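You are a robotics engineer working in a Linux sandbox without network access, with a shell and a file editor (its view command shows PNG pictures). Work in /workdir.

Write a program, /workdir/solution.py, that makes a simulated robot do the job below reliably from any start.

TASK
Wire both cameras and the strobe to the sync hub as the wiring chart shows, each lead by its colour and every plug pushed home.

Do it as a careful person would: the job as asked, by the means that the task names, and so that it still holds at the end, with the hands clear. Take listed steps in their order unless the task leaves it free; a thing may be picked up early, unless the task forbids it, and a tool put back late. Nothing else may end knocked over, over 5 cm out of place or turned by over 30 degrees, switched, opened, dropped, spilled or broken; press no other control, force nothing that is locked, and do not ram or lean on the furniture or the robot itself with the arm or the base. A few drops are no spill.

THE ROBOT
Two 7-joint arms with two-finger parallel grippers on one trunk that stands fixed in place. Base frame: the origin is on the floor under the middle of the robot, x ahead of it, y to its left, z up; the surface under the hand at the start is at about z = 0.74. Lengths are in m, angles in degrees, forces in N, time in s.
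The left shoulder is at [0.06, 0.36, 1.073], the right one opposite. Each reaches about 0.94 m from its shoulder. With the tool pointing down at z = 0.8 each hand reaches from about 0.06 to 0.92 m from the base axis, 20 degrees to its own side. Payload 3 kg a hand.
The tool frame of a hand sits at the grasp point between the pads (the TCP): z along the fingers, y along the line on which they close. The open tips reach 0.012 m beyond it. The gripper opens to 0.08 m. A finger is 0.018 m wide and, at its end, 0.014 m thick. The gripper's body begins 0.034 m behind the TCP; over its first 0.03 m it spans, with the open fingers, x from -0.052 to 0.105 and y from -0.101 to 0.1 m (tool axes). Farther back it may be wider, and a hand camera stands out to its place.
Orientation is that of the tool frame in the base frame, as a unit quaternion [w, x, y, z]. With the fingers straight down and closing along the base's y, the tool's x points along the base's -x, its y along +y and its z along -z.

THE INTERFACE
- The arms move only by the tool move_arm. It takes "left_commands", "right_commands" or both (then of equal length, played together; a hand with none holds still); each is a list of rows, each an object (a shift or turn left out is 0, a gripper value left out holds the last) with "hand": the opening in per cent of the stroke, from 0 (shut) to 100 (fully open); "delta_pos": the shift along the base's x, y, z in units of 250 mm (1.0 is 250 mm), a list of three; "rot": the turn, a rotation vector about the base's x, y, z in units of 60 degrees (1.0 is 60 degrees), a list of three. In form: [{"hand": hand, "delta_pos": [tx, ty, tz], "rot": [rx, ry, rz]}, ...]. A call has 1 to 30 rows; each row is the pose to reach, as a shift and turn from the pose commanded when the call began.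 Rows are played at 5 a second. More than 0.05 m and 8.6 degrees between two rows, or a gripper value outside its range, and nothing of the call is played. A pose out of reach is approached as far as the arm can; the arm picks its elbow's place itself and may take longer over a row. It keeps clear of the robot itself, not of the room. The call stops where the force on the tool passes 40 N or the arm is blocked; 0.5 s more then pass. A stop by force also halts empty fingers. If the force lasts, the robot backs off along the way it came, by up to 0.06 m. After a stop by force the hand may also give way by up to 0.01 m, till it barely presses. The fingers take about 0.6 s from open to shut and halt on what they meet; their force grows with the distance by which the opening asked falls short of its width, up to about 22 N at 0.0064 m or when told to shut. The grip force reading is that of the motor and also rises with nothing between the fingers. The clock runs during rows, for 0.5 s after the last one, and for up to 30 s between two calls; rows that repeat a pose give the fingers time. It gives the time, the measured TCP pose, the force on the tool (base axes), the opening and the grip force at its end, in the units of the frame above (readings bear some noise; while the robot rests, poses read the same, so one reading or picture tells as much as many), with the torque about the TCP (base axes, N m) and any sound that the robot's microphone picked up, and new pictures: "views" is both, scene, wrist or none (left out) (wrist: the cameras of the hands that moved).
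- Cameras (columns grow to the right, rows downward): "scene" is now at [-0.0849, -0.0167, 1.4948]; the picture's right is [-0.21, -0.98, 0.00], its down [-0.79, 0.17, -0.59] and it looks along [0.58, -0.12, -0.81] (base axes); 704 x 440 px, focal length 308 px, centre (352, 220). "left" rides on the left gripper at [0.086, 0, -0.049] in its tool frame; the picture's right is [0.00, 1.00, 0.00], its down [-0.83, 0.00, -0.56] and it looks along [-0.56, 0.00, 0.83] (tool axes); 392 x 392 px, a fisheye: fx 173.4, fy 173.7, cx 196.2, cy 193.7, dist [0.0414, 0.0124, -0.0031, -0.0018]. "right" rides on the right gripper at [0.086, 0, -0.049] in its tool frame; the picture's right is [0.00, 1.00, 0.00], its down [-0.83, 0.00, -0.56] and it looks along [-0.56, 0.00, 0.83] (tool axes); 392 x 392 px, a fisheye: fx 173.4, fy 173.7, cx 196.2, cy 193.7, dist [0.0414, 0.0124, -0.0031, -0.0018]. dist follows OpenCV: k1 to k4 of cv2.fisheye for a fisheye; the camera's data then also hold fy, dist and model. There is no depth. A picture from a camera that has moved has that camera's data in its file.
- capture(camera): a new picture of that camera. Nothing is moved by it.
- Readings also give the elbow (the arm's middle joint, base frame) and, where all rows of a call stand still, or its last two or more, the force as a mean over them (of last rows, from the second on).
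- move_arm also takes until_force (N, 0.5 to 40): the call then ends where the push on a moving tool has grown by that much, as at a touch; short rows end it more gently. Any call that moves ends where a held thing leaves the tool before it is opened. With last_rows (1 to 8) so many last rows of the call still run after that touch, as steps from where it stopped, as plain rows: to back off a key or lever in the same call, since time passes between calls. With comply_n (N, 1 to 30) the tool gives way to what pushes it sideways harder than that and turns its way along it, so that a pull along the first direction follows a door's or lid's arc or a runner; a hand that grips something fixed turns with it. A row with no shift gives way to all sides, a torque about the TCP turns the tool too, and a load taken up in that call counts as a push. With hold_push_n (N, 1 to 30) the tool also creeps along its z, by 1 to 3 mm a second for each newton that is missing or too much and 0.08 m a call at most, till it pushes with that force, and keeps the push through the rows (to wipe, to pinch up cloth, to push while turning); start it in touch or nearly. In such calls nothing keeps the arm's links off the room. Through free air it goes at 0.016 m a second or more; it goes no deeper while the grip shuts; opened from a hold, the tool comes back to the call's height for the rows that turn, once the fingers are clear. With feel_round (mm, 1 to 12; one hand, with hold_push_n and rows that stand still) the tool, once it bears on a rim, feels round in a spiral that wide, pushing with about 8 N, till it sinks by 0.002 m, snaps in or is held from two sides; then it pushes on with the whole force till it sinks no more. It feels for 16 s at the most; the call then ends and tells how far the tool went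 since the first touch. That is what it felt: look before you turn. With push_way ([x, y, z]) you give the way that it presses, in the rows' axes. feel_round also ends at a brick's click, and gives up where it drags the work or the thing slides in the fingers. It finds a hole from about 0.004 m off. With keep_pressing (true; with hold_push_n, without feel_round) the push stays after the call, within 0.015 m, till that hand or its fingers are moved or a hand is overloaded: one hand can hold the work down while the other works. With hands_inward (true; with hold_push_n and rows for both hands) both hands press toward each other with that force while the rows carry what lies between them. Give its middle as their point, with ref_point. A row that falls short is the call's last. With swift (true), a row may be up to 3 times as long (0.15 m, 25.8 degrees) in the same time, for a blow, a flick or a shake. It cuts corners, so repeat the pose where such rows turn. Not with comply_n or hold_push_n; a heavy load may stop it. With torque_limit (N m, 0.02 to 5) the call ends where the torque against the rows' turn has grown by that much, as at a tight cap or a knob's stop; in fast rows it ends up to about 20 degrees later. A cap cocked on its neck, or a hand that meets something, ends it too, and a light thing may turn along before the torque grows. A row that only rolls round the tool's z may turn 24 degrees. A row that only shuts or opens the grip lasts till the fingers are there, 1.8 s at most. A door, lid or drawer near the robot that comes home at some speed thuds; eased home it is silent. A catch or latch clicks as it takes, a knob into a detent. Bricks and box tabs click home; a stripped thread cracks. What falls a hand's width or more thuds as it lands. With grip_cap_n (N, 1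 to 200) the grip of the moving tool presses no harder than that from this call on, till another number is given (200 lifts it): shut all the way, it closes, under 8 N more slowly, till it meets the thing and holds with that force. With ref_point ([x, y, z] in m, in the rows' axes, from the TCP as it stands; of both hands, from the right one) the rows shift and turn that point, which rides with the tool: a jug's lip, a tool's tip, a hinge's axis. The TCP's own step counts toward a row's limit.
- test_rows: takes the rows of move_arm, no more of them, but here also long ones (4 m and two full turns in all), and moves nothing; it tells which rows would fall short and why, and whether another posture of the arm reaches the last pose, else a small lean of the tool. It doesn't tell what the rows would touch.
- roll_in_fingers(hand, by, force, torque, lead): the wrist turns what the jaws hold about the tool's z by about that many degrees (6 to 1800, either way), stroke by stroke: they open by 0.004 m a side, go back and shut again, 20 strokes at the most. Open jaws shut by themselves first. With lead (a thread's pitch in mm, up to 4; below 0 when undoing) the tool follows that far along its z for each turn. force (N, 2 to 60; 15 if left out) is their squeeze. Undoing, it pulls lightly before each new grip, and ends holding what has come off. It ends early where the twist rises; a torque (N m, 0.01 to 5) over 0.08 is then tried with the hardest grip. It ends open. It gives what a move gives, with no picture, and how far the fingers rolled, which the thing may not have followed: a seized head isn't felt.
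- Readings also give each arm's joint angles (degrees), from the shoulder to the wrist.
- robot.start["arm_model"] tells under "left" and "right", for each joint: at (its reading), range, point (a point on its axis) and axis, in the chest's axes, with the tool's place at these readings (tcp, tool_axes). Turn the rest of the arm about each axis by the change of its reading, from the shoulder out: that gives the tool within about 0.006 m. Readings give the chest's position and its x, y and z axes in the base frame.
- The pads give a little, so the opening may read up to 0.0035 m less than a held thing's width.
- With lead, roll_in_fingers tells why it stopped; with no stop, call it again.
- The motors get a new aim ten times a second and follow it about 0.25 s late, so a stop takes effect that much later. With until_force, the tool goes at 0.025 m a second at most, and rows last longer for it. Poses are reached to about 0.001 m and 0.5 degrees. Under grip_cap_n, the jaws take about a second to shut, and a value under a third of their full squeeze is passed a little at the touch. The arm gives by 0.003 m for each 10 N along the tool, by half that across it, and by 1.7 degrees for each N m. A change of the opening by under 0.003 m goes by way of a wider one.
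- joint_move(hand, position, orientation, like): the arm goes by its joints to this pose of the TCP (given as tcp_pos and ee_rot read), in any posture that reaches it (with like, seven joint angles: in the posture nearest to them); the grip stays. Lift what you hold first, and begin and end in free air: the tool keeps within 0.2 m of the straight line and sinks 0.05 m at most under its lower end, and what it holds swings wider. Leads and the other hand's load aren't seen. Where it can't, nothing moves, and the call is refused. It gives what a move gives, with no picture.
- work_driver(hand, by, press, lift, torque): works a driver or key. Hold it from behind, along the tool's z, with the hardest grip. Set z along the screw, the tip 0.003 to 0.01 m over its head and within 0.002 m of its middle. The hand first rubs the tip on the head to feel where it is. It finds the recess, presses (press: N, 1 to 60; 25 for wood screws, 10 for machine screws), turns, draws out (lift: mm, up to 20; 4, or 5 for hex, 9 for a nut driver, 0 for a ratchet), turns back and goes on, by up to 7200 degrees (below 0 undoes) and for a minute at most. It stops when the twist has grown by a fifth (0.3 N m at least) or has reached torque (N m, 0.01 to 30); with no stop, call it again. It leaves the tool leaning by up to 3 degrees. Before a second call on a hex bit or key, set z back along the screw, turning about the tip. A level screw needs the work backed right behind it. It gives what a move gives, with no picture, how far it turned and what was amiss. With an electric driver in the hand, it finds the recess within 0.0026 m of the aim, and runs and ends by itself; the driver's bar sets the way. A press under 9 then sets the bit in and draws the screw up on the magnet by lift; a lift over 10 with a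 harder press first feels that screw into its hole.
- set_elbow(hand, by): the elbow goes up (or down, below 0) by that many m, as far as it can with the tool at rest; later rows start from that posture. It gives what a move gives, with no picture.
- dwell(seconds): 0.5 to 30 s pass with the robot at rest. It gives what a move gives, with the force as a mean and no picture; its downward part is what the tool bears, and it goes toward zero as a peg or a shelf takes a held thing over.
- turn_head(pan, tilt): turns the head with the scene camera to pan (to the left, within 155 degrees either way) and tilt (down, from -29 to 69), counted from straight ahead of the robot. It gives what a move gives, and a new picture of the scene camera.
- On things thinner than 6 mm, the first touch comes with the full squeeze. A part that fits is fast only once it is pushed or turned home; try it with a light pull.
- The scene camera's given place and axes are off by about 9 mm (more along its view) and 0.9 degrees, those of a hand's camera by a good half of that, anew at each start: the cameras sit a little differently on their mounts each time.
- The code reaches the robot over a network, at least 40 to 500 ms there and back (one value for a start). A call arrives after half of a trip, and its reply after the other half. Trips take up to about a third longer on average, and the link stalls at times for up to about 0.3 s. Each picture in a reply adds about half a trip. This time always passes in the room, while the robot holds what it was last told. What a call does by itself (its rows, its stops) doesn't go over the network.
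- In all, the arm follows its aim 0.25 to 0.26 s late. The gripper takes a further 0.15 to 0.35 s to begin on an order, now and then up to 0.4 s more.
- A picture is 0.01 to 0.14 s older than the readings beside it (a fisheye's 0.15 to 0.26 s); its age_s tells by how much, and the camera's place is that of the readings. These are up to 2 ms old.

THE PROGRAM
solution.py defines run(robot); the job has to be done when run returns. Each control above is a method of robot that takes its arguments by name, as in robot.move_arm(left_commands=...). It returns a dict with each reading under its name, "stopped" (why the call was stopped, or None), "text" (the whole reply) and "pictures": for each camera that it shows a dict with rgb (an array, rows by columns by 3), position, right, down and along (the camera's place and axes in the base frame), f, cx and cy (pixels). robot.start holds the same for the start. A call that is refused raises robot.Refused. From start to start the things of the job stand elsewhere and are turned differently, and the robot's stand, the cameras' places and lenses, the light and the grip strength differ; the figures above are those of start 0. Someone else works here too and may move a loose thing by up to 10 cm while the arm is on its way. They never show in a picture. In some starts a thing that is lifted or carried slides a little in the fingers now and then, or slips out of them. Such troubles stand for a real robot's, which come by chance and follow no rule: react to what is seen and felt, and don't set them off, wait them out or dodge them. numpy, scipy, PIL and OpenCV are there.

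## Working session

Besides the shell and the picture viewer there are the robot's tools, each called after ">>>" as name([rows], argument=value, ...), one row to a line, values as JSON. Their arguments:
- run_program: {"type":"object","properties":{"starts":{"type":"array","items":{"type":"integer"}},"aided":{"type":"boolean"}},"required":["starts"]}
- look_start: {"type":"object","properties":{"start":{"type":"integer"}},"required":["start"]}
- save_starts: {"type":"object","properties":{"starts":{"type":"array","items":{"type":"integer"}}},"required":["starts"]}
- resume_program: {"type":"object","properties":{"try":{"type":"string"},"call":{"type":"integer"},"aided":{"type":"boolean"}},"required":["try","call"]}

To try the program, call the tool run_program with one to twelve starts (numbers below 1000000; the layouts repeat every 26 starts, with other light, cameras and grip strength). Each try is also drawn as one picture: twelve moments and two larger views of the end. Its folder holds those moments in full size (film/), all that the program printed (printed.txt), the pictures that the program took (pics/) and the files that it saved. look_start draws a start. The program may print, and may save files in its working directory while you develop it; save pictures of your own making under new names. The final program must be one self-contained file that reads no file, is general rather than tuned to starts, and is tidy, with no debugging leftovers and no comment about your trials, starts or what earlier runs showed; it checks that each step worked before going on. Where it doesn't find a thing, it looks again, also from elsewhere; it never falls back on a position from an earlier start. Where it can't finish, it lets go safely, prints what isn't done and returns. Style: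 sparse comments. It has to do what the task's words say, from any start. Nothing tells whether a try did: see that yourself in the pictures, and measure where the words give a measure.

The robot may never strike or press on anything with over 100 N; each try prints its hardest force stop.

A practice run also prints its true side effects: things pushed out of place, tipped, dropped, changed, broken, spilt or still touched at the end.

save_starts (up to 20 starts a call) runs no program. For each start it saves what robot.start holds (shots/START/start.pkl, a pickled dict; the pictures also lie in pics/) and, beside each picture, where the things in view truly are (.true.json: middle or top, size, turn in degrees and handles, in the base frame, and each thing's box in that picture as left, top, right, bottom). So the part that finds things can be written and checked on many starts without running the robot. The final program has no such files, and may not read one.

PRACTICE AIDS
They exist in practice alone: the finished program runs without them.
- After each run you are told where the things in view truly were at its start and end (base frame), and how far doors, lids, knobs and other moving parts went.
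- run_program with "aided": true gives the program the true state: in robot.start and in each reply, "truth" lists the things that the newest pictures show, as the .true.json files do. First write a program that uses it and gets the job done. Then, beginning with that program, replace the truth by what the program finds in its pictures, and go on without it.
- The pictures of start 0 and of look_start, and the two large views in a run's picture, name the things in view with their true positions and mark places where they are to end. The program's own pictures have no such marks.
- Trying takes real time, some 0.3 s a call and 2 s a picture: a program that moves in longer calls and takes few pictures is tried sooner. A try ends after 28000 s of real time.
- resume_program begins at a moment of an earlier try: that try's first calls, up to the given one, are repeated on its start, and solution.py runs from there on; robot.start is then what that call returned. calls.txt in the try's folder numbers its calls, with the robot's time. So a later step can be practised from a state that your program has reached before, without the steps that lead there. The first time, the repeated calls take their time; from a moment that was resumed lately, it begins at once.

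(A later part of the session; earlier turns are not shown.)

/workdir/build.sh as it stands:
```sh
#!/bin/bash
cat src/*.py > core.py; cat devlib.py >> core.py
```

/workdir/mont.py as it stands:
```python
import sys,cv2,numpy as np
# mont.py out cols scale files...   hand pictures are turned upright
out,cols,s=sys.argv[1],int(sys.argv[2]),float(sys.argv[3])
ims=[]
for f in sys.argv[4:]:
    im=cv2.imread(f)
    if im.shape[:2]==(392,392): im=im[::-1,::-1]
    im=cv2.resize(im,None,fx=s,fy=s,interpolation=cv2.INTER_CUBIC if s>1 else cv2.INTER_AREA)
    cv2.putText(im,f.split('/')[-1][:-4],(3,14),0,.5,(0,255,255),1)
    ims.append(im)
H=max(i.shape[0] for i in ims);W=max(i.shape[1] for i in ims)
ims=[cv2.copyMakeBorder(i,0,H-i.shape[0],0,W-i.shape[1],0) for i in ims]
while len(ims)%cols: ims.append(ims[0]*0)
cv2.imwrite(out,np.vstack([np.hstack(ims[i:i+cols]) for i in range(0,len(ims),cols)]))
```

View /workdir/v/a.png

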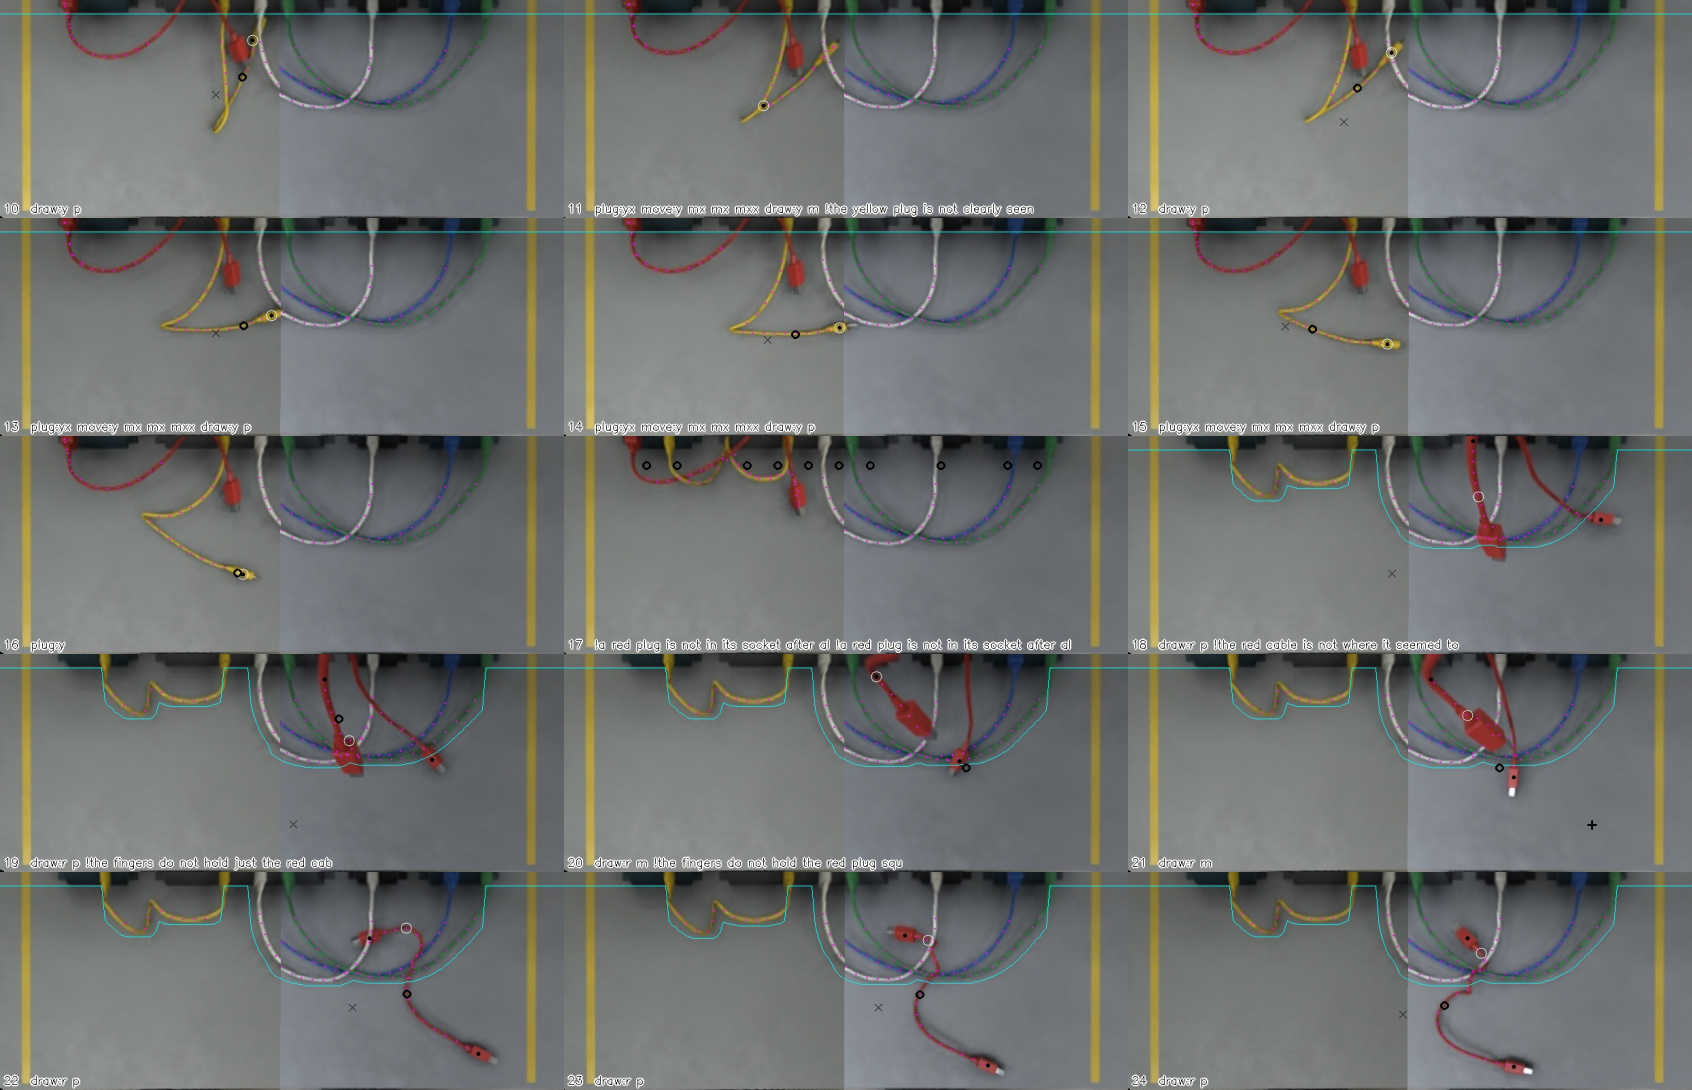

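```bash
cd /workdir && cat src/*.py > solution.py && awk 'length>120{print FILENAME": "FNR}' solution.py; python -m pyflakes solution.py 2>&1 | head; python -c "import solution; print('ok')"; cp solution.py final_v2.py; rm -rf src_ctx7; cp -r src src_ctx7
```

```text
python3.13: No module named pyflakes
ok
```

>>> run_program(starts=[112,113,114,115,116,117,118,119,120,121,122,123], aided=false)

```text
start 112: the program ran to its end; ended at 1237 s after 487 calls; force stops 0; side effects: none; picture: runs/037_start112/film.png
truly, at the start (base frame, m): red lead middle [0.365, 0.178, 0.743]; red plug middle [0.372, 0.351, 0.747], turned -2.0 degrees; red plug middle [0.358, 0.004, 0.747], turned 178.0 degrees; green lead middle [0.417, -0.112, 0.743]; green plug middle [0.38, 0.089, 0.746], turned 9.0 degrees; green plug middle [0.465, -0.31, 0.746], turned -165.0 degrees; white lead middle [0.525, 0.129, 0.744]; white plug middle [0.498, 0.314, 0.746], turned 8.0 degrees; white plug middle [0.553, -0.055, 0.746], turned -174.0 degrees; blue lead middle [0.466, 0.028, 0.743]; blue plug middle [0.469, 0.232, 0.747], turned -1.0 degrees; blue plug middle [0.463, -0.175, 0.747], turned 179.0 degrees; yellow lead middle [0.538, 0.036, 0.743]; yellow plug middle [0.536, 0.21, 0.746], turned 2.0 degrees; yellow plug middle [0.542, -0.137, 0.746], turned -177.0 degrees; wiring chart middle [0.799, 0.152, 0.873], turned -91.0 degrees
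truly, at the end (base frame, m): red lead middle [0.495, 0.258, 0.762]; red plug middle [0.582, 0.335, 0.78], turned -90.0 degrees; red plug middle [0.582, 0.188, 0.78], turned -90.0 degrees; green lead middle [0.495, -0.117, 0.76]; green plug middle [0.583, 0.008, 0.78], turned -90.0 degrees; green plug middle [0.583, -0.239, 0.78], turned -90.0 degrees; white lead middle [0.494, -0.003, 0.763]; white plug middle [0.581, 0.099, 0.78], turned -91.0 degrees; white plug middle [0.581, -0.097, 0.779], turned -89.0 degrees; blue lead middle [0.495, -0.072, 0.761]; blue plug middle [0.582, 0.053, 0.78], turned -90.0 degrees; blue plug middle [0.582, -0.195, 0.78], turned -90.0 degrees; yellow lead middle [0.5, 0.234, 0.764]; yellow plug middle [0.583, 0.291, 0.78], turned -91.0 degrees; yellow plug middle [0.583, 0.143, 0.78], turned -90.0 degrees; knurled nut middle [0.385, 0.51, 0.748], turned 90.0 degrees
truly, parts that move: tag box left front ear turns from 90 (shut) to 0 (open) degrees: -0 at the start, -0 to -0 on the way, -0 at the end
A yellow plug is in its socket.
Setback: the yellow plug was gripped too high.
Setback: the fingers do not hold just the yellow cable.
A yellow plug is in its socket.
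A green plug is in its socket.
A green plug is in its socket.
Setback: the white plug was gripped too high.
A blue plug is in its socket.
A blue plug is in its socket.
A red plug is in its socket.
A red plug is in its socket.
A white plug is in its socket.
A white plug is in its socket.
All five leads are wired.

start 113: the program ran to its end; ended at 1062 s after 423 calls; force stops 0; side effects: none; picture: runs/037_start113/film.png
truly, at the start (base frame, m): red lead middle [0.373, 0.134, 0.743]; red plug middle [0.412, 0.303, 0.747], turned -13.0 degrees; red plug middle [0.334, -0.035, 0.747], turned 167.0 degrees; green lead middle [0.383, 0.003, 0.743]; green plug middle [0.376, 0.207, 0.746], turned 1.0 degrees; green plug middle [0.393, -0.201, 0.746], turned -178.0 degrees; white lead middle [0.495, 0.043, 0.743]; white plug middle [0.483, 0.229, 0.746], turned 3.0 degrees; white plug middle [0.506, -0.144, 0.747], turned -176.0 degrees; blue lead middle [0.503, -0.1, 0.743]; blue plug middle [0.54, 0.1, 0.747], turned -11.0 degrees; blue plug middle [0.465, -0.3, 0.747], turned 169.0 degrees; yellow lead middle [0.56, 0.072, 0.743]; yellow plug middle [0.55, 0.245, 0.746], turned 3.0 degrees; yellow plug middle [0.571, -0.102, 0.746], turned -177.0 degrees; lens middle [0.465, 0.505, 0.759], turned 90.0 degrees
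truly, at the end (base frame, m): red lead middle [0.493, 0.259, 0.768]; red plug middle [0.582, 0.335, 0.78], turned -90.0 degrees; red plug middle [0.582, 0.188, 0.78], turned -90.0 degrees; green lead middle [0.494, -0.116, 0.764]; green plug middle [0.583, 0.008, 0.78], turned -90.0 degrees; green plug middle [0.583, -0.239, 0.78], turned -90.0 degrees; white lead middle [0.495, -0.002, 0.759]; white plug middle [0.581, 0.098, 0.78], turned -91.0 degrees; white plug middle [0.581, -0.097, 0.779], turned -90.0 degrees; blue lead middle [0.495, -0.07, 0.763]; blue plug middle [0.582, 0.053, 0.78], turned -90.0 degrees; blue plug middle [0.583, -0.195, 0.78], turned -90.0 degrees; yellow lead middle [0.494, 0.22, 0.769]; yellow plug middle [0.583, 0.291, 0.78], turned 90.0 degrees; yellow plug middle [0.583, 0.143, 0.78], turned 90.0 degrees; knurled nut middle [0.385, 0.51, 0.748], turned 90.0 degrees
truly, parts that move: tag box left front ear turns from 90 (shut) to 0 (open) degrees: -0 at the start, -0 to -0 on the way, -0 at the end
A yellow plug is in its socket.
A yellow plug is in its socket.
A white plug is in its socket.
A white plug is in its socket.
A blue plug is in its socket.
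A blue plug is in its socket.
A green plug is in its socket.
A green plug is in its socket.
A red plug is in its socket.
A red plug is in its socket.
All five leads are wired.

start 114: the program ran to its end; ended at 923 s after 375 calls; force stops 0; side effects: none; picture: runs/037_start114/film.png
truly, at the start (base frame, m): red lead middle [0.374, 0.199, 0.743]; red plug middle [0.413, 0.368, 0.747], turned -13.0 degrees; red plug middle [0.334, 0.03, 0.747], turned 167.0 degrees; green lead middle [0.424, -0.093, 0.744]; green plug middle [0.413, 0.111, 0.746], turned 1.0 degrees; green plug middle [0.435, -0.296, 0.746], turned -178.0 degrees; white lead middle [0.409, 0.048, 0.744]; white plug middle [0.403, 0.232, 0.746], turned 9.0 degrees; white plug middle [0.365, -0.131, 0.746], turned 161.0 degrees; blue lead middle [0.455, 0.064, 0.743]; blue plug middle [0.416, 0.264, 0.747], turned 9.0 degrees; blue plug middle [0.479, -0.138, 0.747], turned 179.0 degrees; yellow lead middle [0.499, 0.177, 0.743]; yellow plug middle [0.471, 0.348, 0.746], turned 10.0 degrees; yellow plug middle [0.519, 0.005, 0.746], turned -172.0 degrees; logger battery middle [0.555, -0.43, 0.748], turned 7.0 degrees
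truly, at the end (base frame, m): red lead middle [0.494, 0.259, 0.766]; red plug middle [0.582, 0.335, 0.78], turned -90.0 degrees; red plug middle [0.582, 0.188, 0.78], turned -90.0 degrees; green lead middle [0.494, -0.117, 0.762]; green plug middle [0.583, 0.008, 0.78], turned -91.0 degrees; green plug middle [0.583, -0.239, 0.78], turned -90.0 degrees; white lead middle [0.492, -0.001, 0.766]; white plug middle [0.581, 0.098, 0.781], turned -90.0 degrees; white plug middle [0.581, -0.097, 0.78], turned -90.0 degrees; blue lead middle [0.5, -0.08, 0.765]; blue plug middle [0.582, 0.053, 0.78], turned -90.0 degrees; blue plug middle [0.583, -0.195, 0.78], turned -90.0 degrees; yellow lead middle [0.495, 0.214, 0.764]; yellow plug middle [0.583, 0.291, 0.78], turned -90.0 degrees; yellow plug middle [0.583, 0.143, 0.78], turned -90.0 degrees; knurled nut middle [0.385, 0.51, 0.748], turned 90.0 degrees
truly, parts that move: tag box left front ear turns from 90 (shut) to 0 (open) degrees: -0 at the start, -0 to -0 on the way, -0 at the end
A yellow plug is in its socket.
A yellow plug is in its socket.
A blue plug is in its socket.
A blue plug is in its socket.
A green plug is in its socket.
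A green plug is in its socket.
A white plug is in its socket.
A white plug is in its socket.
A red plug is in its socket.
A red plug is in its socket.
All five leads are wired.

start 115: the program ran to its end; ended at 958 s after 374 calls; force stops 0; side effects: none; picture: runs/037_start115/film.png
truly, at the start (base frame, m): red lead middle [0.403, -0.103, 0.743]; red plug middle [0.405, 0.07, 0.747], turned -1.0 degrees; red plug middle [0.401, -0.277, 0.747], turned 179.0 degrees; green lead middle [0.461, -0.198, 0.743]; green plug middle [0.426, 0.003, 0.746], turned 9.0 degrees; green plug middle [0.494, -0.399, 0.746], turned -175.0 degrees; white lead middle [0.465, 0.029, 0.743]; white plug middle [0.435, 0.213, 0.746], turned 9.0 degrees; white plug middle [0.516, -0.149, 0.747], turned -157.0 degrees; blue lead middle [0.498, -0.111, 0.743]; blue plug middle [0.534, 0.089, 0.747], turned -9.0 degrees; blue plug middle [0.453, -0.309, 0.747], turned 164.0 degrees; yellow lead middle [0.612, 0.034, 0.743]; yellow plug middle [0.617, 0.208, 0.746], turned -1.0 degrees; yellow plug middle [0.608, -0.14, 0.746], turned 179.0 degrees; lens middle [0.515, 0.405, 0.759], turned 90.0 degrees
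truly, at the end (base frame, m): red lead middle [0.544, 0.159, 0.766]; red plug middle [0.632, 0.235, 0.78], turned -90.0 degrees; red plug middle [0.632, 0.088, 0.78], turned -90.0 degrees; green lead middle [0.543, -0.217, 0.765]; green plug middle [0.633, -0.092, 0.78], turned -89.0 degrees; green plug middle [0.633, -0.338, 0.78], turned -91.0 degrees; white lead middle [0.544, -0.101, 0.761]; white plug middle [0.631, -0.002, 0.781], turned -91.0 degrees; white plug middle [0.631, -0.197, 0.78], turned -90.0 degrees; blue lead middle [0.544, -0.173, 0.763]; blue plug middle [0.632, -0.047, 0.78], turned -89.0 degrees; blue plug middle [0.633, -0.295, 0.78], turned -90.0 degrees; yellow lead middle [0.545, 0.114, 0.765]; yellow plug middle [0.633, 0.191, 0.78], turned -90.0 degrees; yellow plug middle [0.633, 0.043, 0.78], turned -90.0 degrees; diffuser cap middle [0.435, 0.49, 0.746], turned 90.0 degrees
A yellow plug is in its socket.
A yellow plug is in its socket.
A white plug is in its socket.
A white plug is in its socket.
A blue plug is in its socket.
A blue plug is in its socket.
A green plug is in its socket.
A green plug is in its socket.
A red plug is in its socket.
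A red plug is in its socket.
All five leads are wired.

start 116: the program ran to its end; ended at 1863 s after 797 calls; force stops 4, the hardest at 50 N; side effects: none; picture: runs/037_start116/film.png
truly, at the start (base frame, m): red lead middle [0.284, -0.026, 0.743]; red plug middle [0.288, 0.147, 0.747], turned -1.0 degrees; red plug middle [0.281, -0.2, 0.747], turned 179.0 degrees; green lead middle [0.324, -0.106, 0.743]; green plug middle [0.347, 0.097, 0.746], turned -6.0 degrees; green plug middle [0.303, -0.309, 0.746], turned 174.0 degrees; white lead middle [0.479, -0.02, 0.744]; white plug middle [0.46, 0.164, 0.746], turned -2.0 degrees; white plug middle [0.549, -0.189, 0.746], turned -145.0 degrees; blue lead middle [0.446, -0.195, 0.743]; blue plug middle [0.413, 0.006, 0.747], turned 9.0 degrees; blue plug middle [0.476, -0.396, 0.747], turned -172.0 degrees; yellow lead middle [0.468, -0.116, 0.744]; yellow plug middle [0.536, 0.042, 0.746], turned -15.0 degrees; yellow plug middle [0.363, -0.253, 0.746], turned 133.0 degrees; wiring chart middle [0.729, -0.131, 0.873], turned -86.0 degrees
truly, at the end (base frame, m): red lead middle [0.448, 0.111, 0.758]; red plug middle [0.532, 0.185, 0.78], turned -90.0 degrees; red plug middle [0.532, 0.038, 0.78], turned -90.0 degrees; green lead middle [0.445, -0.268, 0.759]; green plug middle [0.533, -0.142, 0.78], turned -89.0 degrees; green plug middle [0.533, -0.389, 0.78], turned -91.0 degrees; white lead middle [0.445, -0.139, 0.765]; white plug middle [0.531, -0.052, 0.78], turned -90.0 degrees; white plug middle [0.531, -0.247, 0.78], turned -90.0 degrees; blue lead middle [0.445, -0.222, 0.76]; blue plug middle [0.533, -0.097, 0.78], turned -90.0 degrees; blue plug middle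 [0.532, -0.345, 0.78], turned -90.0 degrees; yellow lead middle [0.485, 0.07, 0.769]; yellow plug middle [0.533, 0.141, 0.78], turned -89.0 degrees; yellow plug middle [0.533, -0.007, 0.78], turned 90.0 degrees; motion logger middle [0.385, -0.57, 0.748], turned -10.0 degrees
A red plug is in its socket.
A red plug is in its socket.
A yellow plug is in its socket.
Setback: the lead is caught.
Setback: the left arm was stopped: stopped (left hand): the force on the tool passed its limit at 49 N (the readings are from after the stop); the commanded pose is now the measured one.
Setback: the left arm was stopped: stopped (left hand): the force on the tool passed its limit at 50 N (the readings are from after the stop); the commanded pose is now the measured one.
Looking again: the left arm was stopped: stopped (left hand): the held thing left the tool; the commanded pose is now the measured one.
Setback: the yellow cable is not where it seemed to be.
Setback: the yellow cable is not where it seemed to be.
Setback: the yellow cable is not where it seemed to be.
Setback: the yellow cable is not where it seemed to be.
A green plug is in its socket.
Setback: something is in the way at the green plug.
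Setback: something is in the way at the yellow cable.
Setback: the fingers do not hold just the yellow cable.
Setback: the yellow cable is not where it seemed to be.
Setback: the yellow plug is not where it seemed to be.
Setback: the fingers do not hold the green plug squarely.
Setback: the yellow plug is not where it seemed to be.
Setback: the yellow plug is not where it seemed to be.
Setback: the yellow plug is not clearly seen.
Setback: the green plug is not clearly seen.
Setback: the fingers do not hold just the green cable.
A green plug is in its socket.
A blue plug is in its socket.
A blue plug is in its socket.
A white plug is in its socket.
A white plug is in its socket.
A yellow plug is in its socket.
A yellow plug is in its socket.
All five leads are wired.

start 117: the program ran to its end; ended at 1436 s after 591 calls; force stops 0; side effects: none; picture: runs/037_start117/film.png
truly, at the start (base frame, m): red lead middle [0.497, 0.131, 0.743]; red plug middle [0.563, 0.291, 0.747], turned -22.0 degrees; red plug middle [0.434, -0.031, 0.747], turned 160.0 degrees; green lead middle [0.466, -0.132, 0.743]; green plug middle [0.539, 0.057, 0.746], turned -30.0 degrees; green plug middle [0.435, -0.332, 0.746], turned 175.0 degrees; white lead middle [0.577, 0.032, 0.743]; white plug middle [0.565, 0.213, 0.746], turned -16.0 degrees; white plug middle [0.643, -0.14, 0.746], turned -158.0 degrees; blue lead middle [0.587, -0.197, 0.743]; blue plug middle [0.56, 0.005, 0.747], turned 9.0 degrees; blue plug middle [0.611, -0.399, 0.747], turned -173.0 degrees; yellow lead middle [0.576, -0.008, 0.75]; yellow plug middle [0.622, 0.156, 0.746], turned -24.0 degrees; yellow plug middle [0.596, -0.173, 0.746], turned -158.0 degrees; motion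 logger middle [0.535, -0.52, 0.748], turned -10.0 degrees
truly, at the end (base frame, m): red lead middle [0.594, 0.159, 0.767]; red plug middle [0.682, 0.235, 0.78], turned -90.0 degrees; red plug middle [0.682, 0.088, 0.78], turned -90.0 degrees; green lead middle [0.603, -0.195, 0.77]; green plug middle [0.683, -0.092, 0.78], turned -90.0 degrees; green plug middle [0.683, -0.339, 0.78], turned -90.0 degrees; white lead middle [0.603, -0.12, 0.764]; white plug middle [0.681, -0.002, 0.78], turned -90.0 degrees; white plug middle [0.681, -0.197, 0.779], turned -90.0 degrees; blue lead middle [0.595, -0.175, 0.766]; blue plug middle [0.683, -0.047, 0.78], turned 90.0 degrees; blue plug middle [0.683, -0.295, 0.78], turned 90.0 degrees; yellow lead middle [0.595, 0.115, 0.766]; yellow plug middle [0.683, 0.191, 0.78], turned -90.0 degrees; yellow plug middle [0.683, 0.043, 0.78], turned -90.0 degrees; diffuser cap middle [0.485, 0.49, 0.746], turned 90.0 degrees
A yellow plug is in its socket.
A yellow plug is in its socket.
A white plug is in its socket.
Setback: the white plug is not clearly seen.
Setback: the fingers do not hold just the white cable.
A white plug is in its socket.
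Setback: the blue plug stood on its narrow side.
Setback: the blue plug stood on its narrow side.
A red plug is in its socket.
A red plug is in its socket.
A green plug is in its socket.
A green plug is in its socket.
A blue plug is in its socket.
Setback: the blue plug is not clearly seen.
A blue plug is in its socket.
All five leads are wired.

start 118: the program ran to its end; ended at 1194 s after 452 calls; force stops 0; side effects: none; picture: runs/037_start118/film.png
truly, at the start (base frame, m): red lead middle [0.38, 0.1, 0.743]; red plug middle [0.414, 0.27, 0.747], turned -11.0 degrees; red plug middle [0.346, -0.07, 0.747], turned 169.0 degrees; green lead middle [0.415, -0.122, 0.744]; green plug middle [0.448, 0.077, 0.746], turned 162.0 degrees; green plug middle [0.429, -0.325, 0.746], turned 9.0 degrees; white lead middle [0.446, -0.015, 0.743]; white plug middle [0.377, 0.158, 0.747], turned 27.0 degrees; white plug middle [0.5, -0.194, 0.746], turned -164.0 degrees; blue lead middle [0.55, -0.128, 0.743]; blue plug middle [0.572, 0.075, 0.747], turned -6.0 degrees; blue plug middle [0.527, -0.33, 0.747], turned 174.0 degrees; yellow lead middle [0.493, 0.11, 0.743]; yellow plug middle [0.468, 0.282, 0.746], turned 9.0 degrees; yellow plug middle [0.52, -0.062, 0.746], turned -172.0 degrees; wiring chart middle [0.818, -0.086, 0.873], turned -102.0 degrees
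truly, at the end (base frame, m): red lead middle [0.495, 0.208, 0.764]; red plug middle [0.582, 0.285, 0.78], turned -90.0 degrees; red plug middle [0.582, 0.138, 0.78], turned -90.0 degrees; green lead middle [0.494, -0.167, 0.761]; green plug middle [0.583, -0.042, 0.78], turned -90.0 degrees; green plug middle [0.583, -0.289, 0.78], turned -91.0 degrees; white lead middle [0.493, -0.051, 0.762]; white plug middle [0.581, 0.049, 0.78], turned -91.0 degrees; white plug middle [0.581, -0.147, 0.78], turned -89.0 degrees; blue lead middle [0.496, -0.122, 0.759]; blue plug middle [0.583, 0.003, 0.78], turned -90.0 degrees; blue plug middle [0.583, -0.245, 0.78], turned -90.0 degrees; yellow lead middle [0.495, 0.163, 0.762]; yellow plug middle [0.583, 0.241, 0.78], turned -90.0 degrees; yellow plug middle [0.583, 0.093, 0.78], turned -91.0 degrees; diffuser cap middle [0.385, 0.54, 0.746], turned 90.0 degrees
A yellow plug is in its socket.
A yellow plug is in its socket.
A red plug is in its socket.
A red plug is in its socket.
A blue plug is in its socket.
A blue plug is in its socket.
A green plug is in its socket.
A green plug is in its socket.
A white plug is in its socket.
A white plug is in its socket.
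All five leads are wired.

start 119: the program ran to its end; ended at 1076 s after 424 calls; force stops 0; side effects: none; picture: runs/037_start119/film.png
truly, at the start (base frame, m): red lead middle [0.481, 0.193, 0.743]; red plug middle [0.515, 0.363, 0.747], turned -11.0 degrees; red plug middle [0.448, 0.023, 0.747], turned 169.0 degrees; green lead middle [0.488, 0.07, 0.743]; green plug middle [0.485, 0.274, 0.746], turned 1.0 degrees; green plug middle [0.493, -0.134, 0.746], turned -179.0 degrees; white lead middle [0.625, -0.057, 0.745]; white plug middle [0.515, 0.067, 0.747], turned 70.0 degrees; white plug middle [0.628, -0.231, 0.746], turned 163.0 degrees; blue lead middle [0.608, -0.011, 0.743]; blue plug middle [0.64, 0.189, 0.747], turned -4.0 degrees; blue plug middle [0.576, -0.211, 0.747], turned 176.0 degrees; yellow lead middle [0.587, 0.155, 0.743]; yellow plug middle [0.613, 0.327, 0.746], turned -8.0 degrees; yellow plug middle [0.537, -0.011, 0.746], turned 158.0 degrees; lens middle [0.565, 0.505, 0.759], turned 90.0 degrees
truly, at the end (base frame, m): red lead middle [0.594, 0.259, 0.769]; red plug middle [0.682, 0.335, 0.78], turned -90.0 degrees; red plug middle [0.682, 0.188, 0.781], turned -90.0 degrees; green lead middle [0.594, -0.119, 0.763]; green plug middle [0.683, 0.009, 0.78], turned -91.0 degrees; green plug middle [0.683, -0.239, 0.78], turned -90.0 degrees; white lead middle [0.594, 0.004, 0.764]; white plug middle [0.681, 0.098, 0.78], turned 90.0 degrees; white plug middle [0.681, -0.097, 0.78], turned 90.0 degrees; blue lead middle [0.596, -0.072, 0.758]; blue plug middle [0.682, 0.053, 0.78], turned -90.0 degrees; blue plug middle [0.683, -0.195, 0.78], turned -90.0 degrees; yellow lead middle [0.596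, 0.222, 0.768]; yellow plug middle [0.683, 0.291, 0.78], turned -90.0 degrees; yellow plug middle [0.683, 0.143, 0.78], turned -90.0 degrees; knurled nut middle [0.485, 0.51, 0.748], turned 90.0 degrees
truly, parts that move: tag box left front ear turns from 90 (shut) to 0 (open) degrees: -0 at the start, -0 to -0 on the way, -0 at the end
A yellow plug is in its socket.
A yellow plug is in its socket.
A blue plug is in its socket.
A blue plug is in its socket.
A white plug is in its socket.
A white plug is in its socket.
A green plug is in its socket.
Setback: the green plug was gripped too high.
A green plug is in its socket.
A red plug is in its socket.
A red plug is in its socket.
All five leads are wired.

start 120: the program ran to its end; ended at 1071 s after 379 calls; force stops 0; side effects: none; picture: runs/037_start120/film.png
truly, at the start (base frame, m): red lead middle [0.375, 0.035, 0.743]; red plug middle [0.416, 0.204, 0.747], turned -13.0 degrees; red plug middle [0.335, -0.133, 0.747], turned 167.0 degrees; green lead middle [0.361, -0.122, 0.743]; green plug middle [0.374, 0.081, 0.746], turned -5.0 degrees; green plug middle [0.347, -0.326, 0.746], turned 176.0 degrees; white lead middle [0.416, -0.096, 0.743]; white plug middle [0.423, 0.091, 0.746], turned -3.0 degrees; white plug middle [0.406, -0.282, 0.746], turned 177.0 degrees; blue lead middle [0.525, -0.081, 0.743]; blue plug middle [0.469, 0.114, 0.747], turned 14.0 degrees; blue plug middle [0.554, -0.281, 0.747], turned -179.0 degrees; yellow lead middle [0.505, 0.011, 0.744]; yellow plug middle [0.5, 0.185, 0.746], turned 4.0 degrees; yellow plug middle [0.514, -0.162, 0.746], turned -175.0 degrees; lens middle [0.465, 0.405, 0.759], turned 90.0 degrees
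truly, at the end (base frame, m): red lead middle [0.494, 0.16, 0.766]; red plug middle [0.583, 0.235, 0.78], turned -90.0 degrees; red plug middle [0.582, 0.088, 0.78], turned -90.0 degrees; green lead middle [0.494, -0.215, 0.766]; green plug middle [0.583, -0.092, 0.78], turned 54.0 degrees; green plug middle [0.583, -0.339, 0.78], turned 91.0 degrees; white lead middle [0.493, -0.102, 0.761]; white plug middle [0.581, -0.002, 0.78], turned -90.0 degrees; white plug middle [0.581, -0.197, 0.78], turned -90.0 degrees; blue lead middle [0.495, -0.172, 0.761]; blue plug middle [0.582, -0.047, 0.78], turned -90.0 degrees; blue plug middle [0.582, -0.295, 0.78], turned -90.0 degrees; yellow lead middle [0.494, 0.114, 0.765]; yellow plug middle [0.583, 0.191, 0.78], turned -90.0 degrees; yellow plug middle [0.583, 0.043, 0.78], turned -90.0 degrees; diffuser cap middle [0.385, 0.49, 0.746], turned 90.0 degrees
A blue plug is in its socket.
A blue plug is in its socket.
A yellow plug is in its socket.
A yellow plug is in its socket.
A white plug is in its socket.
A white plug is in its socket.
A green plug is in its socket.
A green plug is in its socket.
A red plug is in its socket.
A red plug is in its socket.
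All five leads are wired.

start 121: the program ran to its end; ended at 1046 s after 388 calls; force stops 0; side effects: none; picture: runs/037_start121/film.png
truly, at the start (base frame, m): red lead middle [0.358, 0.034, 0.744]; red plug middle [0.352, 0.207, 0.747], turned 0.0 degrees; red plug middle [0.373, -0.139, 0.747], turned -174.0 degrees; green lead middle [0.355, -0.071, 0.743]; green plug middle [0.364, 0.131, 0.746], turned 2.0 degrees; green plug middle [0.34, -0.273, 0.746], turned 180.0 degrees; white lead middle [0.427, 0.093, 0.743]; white plug middle [0.448, 0.279, 0.746], turned -7.0 degrees; white plug middle [0.405, -0.092, 0.746], turned 173.0 degrees; blue lead middle [0.495, -0.102, 0.743]; blue plug middle [0.487, 0.102, 0.747], turned 2.0 degrees; blue plug middle [0.503, -0.305, 0.747], turned -178.0 degrees; yellow lead middle [0.559, 0.178, 0.743]; yellow plug middle [0.555, 0.352, 0.746], turned 1.0 degrees; yellow plug middle [0.564, 0.004, 0.746], turned -179.0 degrees; motion logger middle [0.435, -0.47, 0.748], turned -10.0 degrees
truly, at the end (base frame, m): red lead middle [0.494, 0.209, 0.766]; red plug middle [0.582, 0.285, 0.78], turned -90.0 degrees; red plug middle [0.582, 0.138, 0.78], turned -90.0 degrees; green lead middle [0.494, -0.166, 0.762]; green plug middle [0.583, -0.042, 0.78], turned -90.0 degrees; green plug middle [0.583, -0.288, 0.78], turned -91.0 degrees; white lead middle [0.494, -0.052, 0.761]; white plug middle [0.581, 0.048, 0.78], turned -90.0 degrees; white plug middle [0.581, -0.147, 0.78], turned -89.0 degrees; blue lead middle [0.496, -0.122, 0.759]; blue plug middle [0.583, 0.003, 0.78], turned -90.0 degrees; blue plug middle [0.583, -0.245, 0.78], turned -90.0 degrees; yellow lead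 middle [0.494, 0.165, 0.765]; yellow plug middle [0.583, 0.241, 0.78], turned -90.0 degrees; yellow plug middle [0.583, 0.094, 0.78], turned -91.0 degrees; diffuser cap middle [0.385, 0.54, 0.746], turned 90.0 degrees
A yellow plug is in its socket.
A yellow plug is in its socket.
A blue plug is in its socket.
A blue plug is in its socket.
A white plug is in its socket.
A white plug is in its socket.
A red plug is in its socket.
A red plug is in its socket.
A green plug is in its socket.
A green plug is in its socket.
All five leads are wired.

start 122: the program ran to its end; ended at 1319 s after 516 calls; force stops 1, the hardest at 40 N; side effects: none; picture: runs/037_start122/film.png
truly, at the start (base frame, m): red lead middle [0.366, 0.194, 0.743]; red plug middle [0.377, 0.367, 0.747], turned -3.0 degrees; red plug middle [0.349, 0.022, 0.747], turned 171.0 degrees; green lead middle [0.357, -0.007, 0.743]; green plug middle [0.39, 0.194, 0.746], turned -9.0 degrees; green plug middle [0.324, -0.208, 0.746], turned 171.0 degrees; white lead middle [0.446, 0.043, 0.744]; white plug middle [0.456, 0.23, 0.746], turned -1.0 degrees; white plug middle [0.445, -0.143, 0.746], turned -180.0 degrees; blue lead middle [0.465, 0.099, 0.743]; blue plug middle [0.435, 0.3, 0.747], turned 1.0 degrees; blue plug middle [0.5, -0.101, 0.747], turned -171.0 degrees; yellow lead middle [0.557, 0.23, 0.743]; yellow plug middle [0.568, 0.404, 0.746], turned -3.0 degrees; yellow plug middle [0.548, 0.057, 0.746], turned 177.0 degrees; lens middle [0.465, 0.505, 0.759], turned 90.0 degrees
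truly, at the end (base frame, m): red lead middle [0.494, 0.258, 0.769]; red plug middle [0.582, 0.335, 0.78], turned -90.0 degrees; red plug middle [0.582, 0.188, 0.78], turned -90.0 degrees; green lead middle [0.495, -0.118, 0.76]; green plug middle [0.583, 0.008, 0.78], turned -90.0 degrees; green plug middle [0.583, -0.239, 0.78], turned -90.0 degrees; white lead middle [0.494, -0.001, 0.762]; white plug middle [0.581, 0.098, 0.78], turned -91.0 degrees; white plug middle [0.581, -0.097, 0.78], turned -89.0 degrees; blue lead middle [0.496, -0.072, 0.758]; blue plug middle [0.583, 0.053, 0.78], turned -90.0 degrees; blue plug middle [0.582, -0.195, 0.78], turned -90.0 degrees; yellow lead middle [0.494, 0.217, 0.767]; yellow plug middle [0.583, 0.291, 0.78], turned -92.0 degrees; yellow plug middle [0.583, 0.143, 0.78], turned 89.0 degrees; knurled nut middle [0.385, 0.51, 0.748], turned 90.0 degrees
truly, parts that move: tag box left front ear turns from 90 (shut) to 0 (open) degrees: -0 at the start, -0 to -0 on the way, -0 at the end
A yellow plug is in its socket.
A yellow plug is in its socket.
A red plug is in its socket.
A red plug is in its socket.
A blue plug is in its socket.
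A blue plug is in its socket.
Setback: the fingers do not hold just the white cable.
Setback: the white cable is not where it seemed to be.
Setback: the fingers do not hold just the white cable.
A green plug is in its socket.
A green plug is in its socket.
Setback: the fingers do not hold the white plug squarely.
A white plug is in its socket.
A white plug is in its socket.
All five leads are wired.

start 123: the program ran to its end; ended at 1615 s after 640 calls; force stops 0; side effects: none; picture: runs/037_start123/film.png
truly, at the start (base frame, m): red lead middle [0.476, 0.186, 0.743]; red plug middle [0.45, 0.358, 0.747], turned 9.0 degrees; red plug middle [0.503, 0.015, 0.747], turned -171.0 degrees; green lead middle [0.419, -0.07, 0.743]; green plug middle [0.411, 0.134, 0.746], turned 3.0 degrees; green plug middle [0.43, -0.274, 0.746], turned -177.0 degrees; white lead middle [0.526, 0.151, 0.743]; white plug middle [0.505, 0.337, 0.746], turned 6.0 degrees; white plug middle [0.545, -0.035, 0.746], turned -174.0 degrees; blue lead middle [0.582, -0.108, 0.743]; blue plug middle [0.55, 0.093, 0.747], turned 8.0 degrees; blue plug middle [0.623, -0.308, 0.747], turned -167.0 degrees; yellow lead middle [0.595, 0.006, 0.743]; yellow plug middle [0.572, 0.178, 0.746], turned 8.0 degrees; yellow plug middle [0.62, -0.166, 0.746], turned -172.0 degrees; logger battery middle [0.605, -0.43, 0.748], turned 7.0 degrees
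truly, at the end (base frame, m): red lead middle [0.543, 0.259, 0.769]; red plug middle [0.632, 0.335, 0.78], turned -90.0 degrees; red plug middle [0.632, 0.188, 0.78], turned -90.0 degrees; green lead middle [0.546, -0.116, 0.759]; green plug middle [0.633, 0.008, 0.78], turned -90.0 degrees; green plug middle [0.633, -0.239, 0.78], turned -90.0 degrees; white lead middle [0.546, -0.006, 0.761]; white plug middle [0.631, 0.098, 0.78], turned -90.0 degrees; white plug middle [0.631, -0.097, 0.78], turned -90.0 degrees; blue lead middle [0.544, -0.072, 0.762]; blue plug middle [0.632, 0.053, 0.78], turned -90.0 degrees; blue plug middle [0.632, -0.195, 0.78], turned -91.0 degrees; yellow lead middle [0.546, 0.21, 0.765]; yellow plug middle [0.633, 0.291, 0.78], turned -90.0 degrees; yellow plug middle [0.633, 0.143, 0.78], turned 86.0 degrees; knurled nut middle [0.435, 0.51, 0.748], turned 90.0 degrees
truly, parts that move: tag box left front ear turns from 90 (shut) to 0 (open) degrees: -0 at the start, -0 to -0 on the way, -0 at the end
A yellow plug is in its socket.
Setback: something is in the way at the yellow cable.
Setback: something is in the way at the yellow cable.
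Setback: something is in the way at the yellow plug.
Setback: something is in the way at the yellow cable.
Setback: something is in the way at the yellow plug.
A yellow plug is in its socket.
Setback: there is no room to take the blue plug.
Setback: there is no room to take the blue plug.
Setback: there is no room to take the blue plug.
A green plug is in its socket.
A green plug is in its socket.
A white plug is in its socket.
A white plug is in its socket.
A red plug is in its socket.
A red plug is in its socket.
Setback: something is in the way at the blue plug.
A blue plug is in its socket.
Setback: something is in the way at the blue plug.
A blue plug is in its socket.
All five leads are wired.
```

```bash
cd /workdir && ./build.sh; grep -v "capture" runs/037_start116/calls.txt | awk 'NF>4' | head -20; ls runs/037_start116/film; cat src/d_arms.py
```

```text
00_0s.png
01_63s.png
02_120s.png
03_206s.png
04_291s.png
05_451s.png
06_628s.png
07_910s.png
08_1066s.png
09_1322s.png
10_1546s.png
11_1863s.png


# Moving the arms

Pose = namedtuple("Pose", "point axes")


def hand_pose(point, yaw, tilt=0.0):
    """Fingers down and leaning toward yaw by tilt, the hand's camera on the side away from yaw."""
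    return Pose(np.array(point, float), turn(Z, yaw) @ turn(Y, -tilt) @ np.diag([-1.0, 1.0, -1.0]))


def shifted(pose, by):
    return Pose(pose.point + by, pose.axes)


def turn_between(start, end):
    return Rotation.from_matrix(end @ start.T).as_rotvec()


def interpolate(start, poses, step, angle):
    """Poses from start through the given ones, at most step (m) and angle (degrees) apart."""
    path = []
    for end in poses:
        shift, spin = end.point - start.point, turn_between(start.axes, end.axes)
        count = int(max(np.linalg.norm(shift) / step, np.degrees(np.linalg.norm(spin)) / angle)) + 1
        for share in np.arange(1, count + 1) / count:
            path.append(Pose(start.point + share * shift, Rotation.from_rotvec(share * spin).as_matrix() @ start.axes))
        start = end
    return path


class Linkage:
    """One arm's kinematics in the base frame."""

    def __init__(self, start, side):
        model = start["arm_model"][side]
        chest, origin = np.array(start["chest axes"]).T, np.array(start["chest position"])
        self.zero = np.array(model["at"])
        self.low, self.high = np.array(model["range"]).T
        self.points = np.array(model["point"]) @ chest.T + origin
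        self.axes = np.array(model["axis"]) @ chest.T
        self.axes /= np.linalg.norm(self.axes, axis=1, keepdims=True)
        self.tool = Pose(chest @ model["tcp"] + origin, chest @ np.array(model["tool_axes"]).T)

    def forward(self, joints):
        """The tool's pose, the Jacobian and a point on each joint."""
        turns = Rotation.from_rotvec(self.axes * np.radians(joints - self.zero)[:, None]).as_matrix()
        spin, shift, points, axes = np.eye(3), np.zeros(3), np.zeros((7, 3)), np.zeros((7, 3))
        for i in range(7):
            points[i], axes[i] = spin @ self.points[i] + shift, spin @ self.axes[i]
            spin = spin @ turns[i]
            shift = points[i] - spin @ self.points[i]
        tool = Pose(spin @ self.tool.point + shift, spin @ self.tool.axes)
        return tool, np.hstack([np.cross(axes, tool.point - points), axes]).T, points

    def solve(self, pose, joints, rounds=40, free=np.ones(7)):
        """Joint angles for a pose by the shortest steps of the free joints, or None."""
        for _ in range(rounds):
            tool, jacobian, _ = self.forward(joints)
            error = np.concatenate([pose.point - tool.point, turn_between(tool.axes, pose.axes)])
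            if np.linalg.norm(error) < 0.002:
                return joints
            jacobian = jacobian * free
            change = np.degrees(jacobian.T @ np.linalg.solve(jacobian @ jacobian.T + 1e-5 * np.eye(6), error))
            joints = joints + change * min(1, 20 / np.abs(change).max())
        return None

    def margin(self, joints):
        return min((joints - self.low).min(), (self.high - joints).min())

    def posture(self, pose, swivel=0.0):
        """An elbow-up posture for a pose with the third joint at swivel, or None."""
        reach = pose.point - self.points[0]
        swing = bearing(reach) * np.sign(self.axes[0, 2])
        joints = np.array([swing - 0.8 * swivel, 25, swivel, 120, 0, 35, 0])
        tool = self.forward(joints)[0]
        joints[6] += np.degrees(turn_between(tool.axes, pose.axes) @ self.forward(joints)[1][3:, 6])
        joints = self.solve(pose, joints, free=np.array([1, 1, 0, 1, 1, 1, 1]))
        if joints is not None:
            middle = (self.low[6] + self.high[6]) / 2
            joints[6] = middle + wrap(joints[6] - middle)
        return joints

    def strain(self, joints, poses):
        """How awkward it is to go through poses from a posture; inf where it cannot be done."""
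        strain = 0
        for pose in interpolate(poses[0], poses, 0.025, 6):
            after = self.solve(pose, joints, rounds=5)
            if after is None or self.margin(after) < 3 or after[3] < 38:
                return np.inf
            strain += np.sum(((after - joints) / 25) ** 2) + ramp(self.margin(after), 20, 3) + ramp(after[3], 55, 38)
            joints = after
        return strain


class Arm:
    """One arm with its hand and camera, commanded in the rig's frame."""

    def __init__(self, robot, side):
        self.robot, self.side, self.sign = robot, side, SIDES[side]
        self.linkage = Linkage(robot.start, side)
        self.reading = robot.start
        self.frame = Frame(z=BENCH_HEIGHT)
        self.mount = np.zeros(6)
        self.grip = min(self.opening, STROKE)

    @property
    def pose(self):
        w, *vector = self.reading[self.side + "_ee_rot"]
        axes = Rotation.from_quat([*vector, w]).as_matrix()
        return Pose(self.frame.point(self.reading[self.side + "_tcp_pos"]), self.frame.axes.T @ axes)

    @property
    def opening(self):
        return self.reading[self.side + "_opening"]

    @property
    def joints(self):
        return np.array(self.reading[self.side + "_joint angles"])

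    @property
    def heard_snap(self):
        return any(line.startswith("heard") and "snap" in line for line in self.reading["text"].splitlines())

    def in_base(self, pose):
        return Pose(self.frame.origin + self.frame.axes @ pose.point, self.frame.axes @ pose.axes)

    def rows(self, path):
        start = self.in_base(self.pose)
        return [{"hand": 100 * self.grip / STROKE,
                 "delta_pos": ((pose.point - start.point) / 0.25).tolist(),
                 "rot": (np.degrees(turn_between(start.axes, pose.axes)) / 60).tolist()}
                for pose in map(self.in_base, path)]

    def play(self, path, **options):
        try:
            self.reading = self.robot.move_arm(**{self.side + "_commands": self.rows(path)}, **options)
        except self.robot.Refused as refusal:
            raise Trouble(f"the {self.side} arm cannot move so: {refusal}") from None
        return self.reading["stopped"]

    def move(self, *poses, grip=None, step=0.04, hold=0, **options):
        """Go through poses. With until_force, tells whether the hand met something on the way."""
        self.grip = self.grip if grip is None else grip
        path = interpolate(self.pose, poses or [self.pose], step, 8)
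        path += path[-1:] * hold
        for first in range(0, len(path), 30):
            stopped = self.play(path[first:first + 30], **options)
            if stopped and "until_force" in options:
                return True
            if stopped and poses:
                raise Trouble(f"the {self.side} arm was stopped: {stopped}")
        if poses and np.linalg.norm(self.pose.point - path[-1].point) > 0.012:
            raise Trouble(f"the {self.side} arm fell short")
        return False

    def press(self, rows, **options):
        """Push toward the devices. Tells whether a plug was heard to snap in."""
        self.play([self.pose] * rows, hold_push_n=15, push_way=self.frame.axes[:, 0].tolist(), **options)
        return self.heard_snap

    def jump(self, pose, joints=None):
        """Go to a pose in free air by the joints."""
        goal = self.in_base(pose)
        joints = self.linkage.posture(goal) if joints is None else joints
        if joints is None:
            raise Unfeasible(f"a pose is beyond the {self.side} arm's reach")
        *vector, w = Rotation.from_matrix(goal.axes).as_quat().tolist()
        try:
            self.reading = self.robot.joint_move(
                hand=self.side, position=goal.point.tolist(), orientation=[w, *vector],
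                like=np.clip(joints, self.linkage.low, self.linkage.high).tolist())
        except self.robot.Refused as refusal:
            raise Unfeasible(f"the {self.side} arm cannot get there: {refusal}") from None
        if self.reading["stopped"]:
            raise Trouble(f"the {self.side} arm was stopped: {self.reading['stopped']}")

    def plan(self, poses):
        """The least awkward posture at the first pose for going through all of them, and its strain."""
        poses = [self.in_base(pose) for pose in poses]
        choices = [(np.inf, None)]
        if min(self.sign * pose.point[1] for pose in poses) > -0.28:
            for swivel in (0, 25, -25, 50):
                joints = self.linkage.posture(poses[0], swivel)
                if joints is not None:
                    choices.append((self.linkage.strain(joints, poses) + abs(swivel) / 25, joints))
        return min(choices, key=lambda choice: choice[0])

    def look(self):
        return View(self.robot.capture(camera=self.side)["pictures"][self.side], self.frame, self.mount)

    def park(self):
        point = self.frame.point([0.36, 0.54 * self.sign, BENCH_HEIGHT + 0.33])
        if np.linalg.norm(self.pose.point - point) > 0.02:
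            self.jump(hand_pose(point, 0))
```

```bash
cd /workdir && sed -i "/Map(S).plugs('yellow',.4)/d" t31.py && python t31.py 037_start116 3,4,5,6,7,8,9,10,11 | cut -c1-600
```

```text
[ 0.54470458 -0.05238307  0.73993389 -0.04412304] 24 [np.float64(0.3225000000000008)]
51 [('070_left', '071_right'), ('089_left', '090_right'), ('106_left', '107_right'), ('129_left', '130_right'), ('152_left', '153_right'), ('169_left', '170_right'), ('185_left', '186_right'), ('206_left', '207_right'), ('227_left', '228_right'), ('231_left', '232_right'), ('237_left', '238_right'), ('246_left', '247_right'), ('257_left', '258_right'), ('268_left', '269_right'), ('278_left', '279_right'), ('294_left', '295_right')]
3 rwygb plug:r x0 0.8
4 wygb draw:w pinch x0 2.4
5 ywgb draw:y pinch x0 3.6
6 ygbw plug:y x0 0.4
7 ybgw plug:y x0 0.8
8 ybgw draw:b move_plug x0 2.8
9 ybwg draw:b move_plug x0 3.6
10 ybgw draw:b pinch x0 3.0
11 ybgw draw:b move_plug x0 4.0
```

View /workdir/v/a.png

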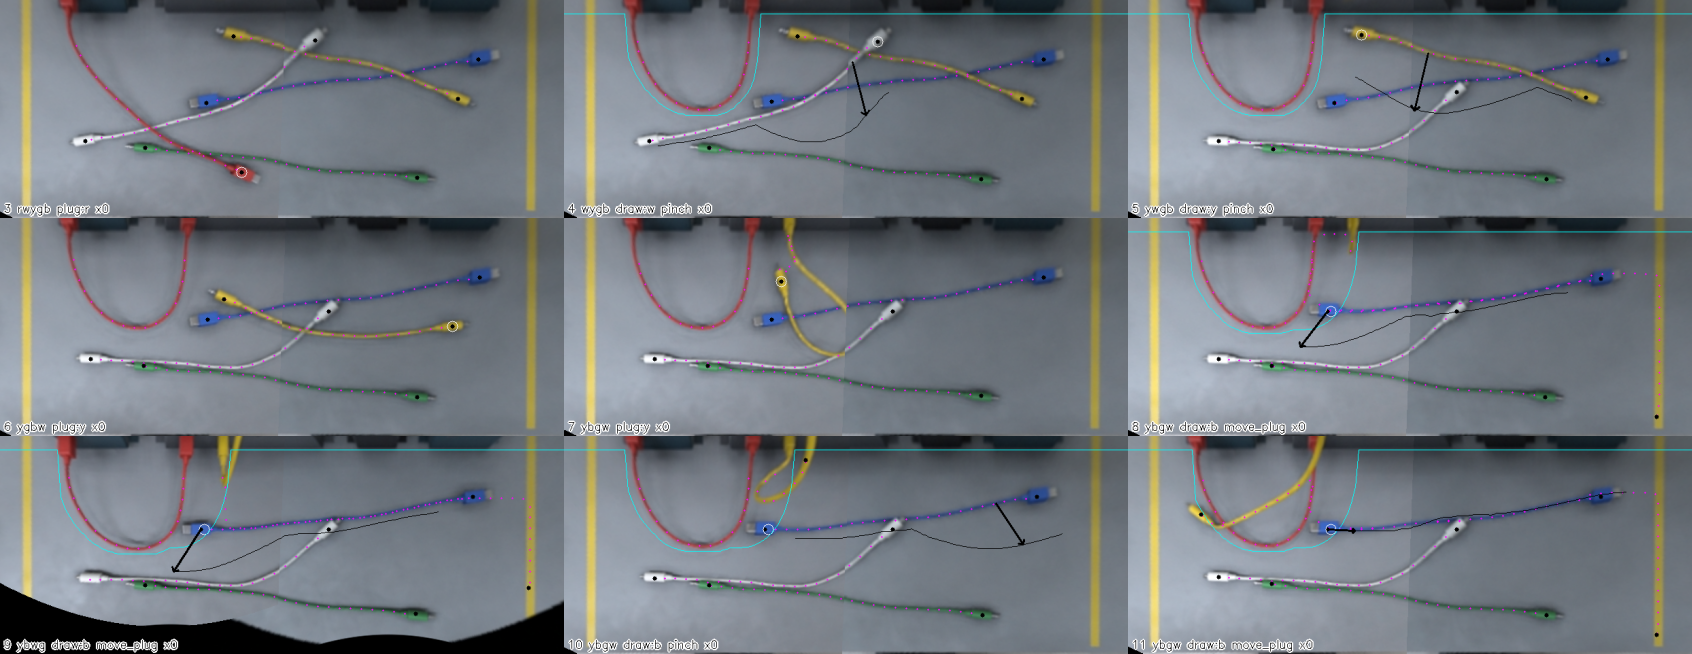

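```bash
cd /workdir && ls runs/037_start116/pics/*.png | sed 's/.*\///;s/.png//' | sort -n | awk -F_ '$1>=200 && $1<=280' | tr '\n' ' '; P=runs/037_start116/pics; python mont.py v/a.png 4 1.0 $P/206_left.png $(ls $P/21[0-9]_*.png) $P/227_left.png $P/231_left.png $P/237_left.png $P/238_right.png $P/246_left.png; awk '$1>=170 && $1<=206' runs/037_start116/calls.txt | tr '\n' ';'
```

```text
206_left 207_right 212_left 214_left 227_left 228_right 231_left 232_right 237_left 238_right 246_left 247_right 252_left 257_left 258_right 262_left 268_left 269_right 273_left 278_left 279_right 170 415.3 s move_arm;171 416.9 s joint_move;172 419.6 s joint_move;173 419.7 s capture;174 419.8 s capture;175 427.1 s joint_move;176 428.4 s joint_move;177 430.2 s move_arm;178 430.3 s capture;179 431.8 s move_arm;180 431.9 s capture;181 434.6 s move_arm;182 438.5 s move_arm;183 439.3 s move_arm;184 440.9 s move_arm;185 445.2 s move_arm;186 447.0 s move_arm;187 451.0 s move_arm;188 452.6 s move_arm;189 454.4 s move_arm;190 456.0 s joint_move;191 458.0 s joint_move;192 458.1 s capture;193 458.3 s capture;194 464.0 s joint_move;195 465.3 s joint_move;196 465.4 s capture;197 465.6 s capture;198 473.4 s joint_move;199 474.7 s joint_move;200 475.9 s joint_move;201 476.0 s capture;202 476.2 s capture;203 485.7 s joint_move;204 486.5 s joint_move;205 487.3 s joint_move;206 489.6 s joint_move;
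```

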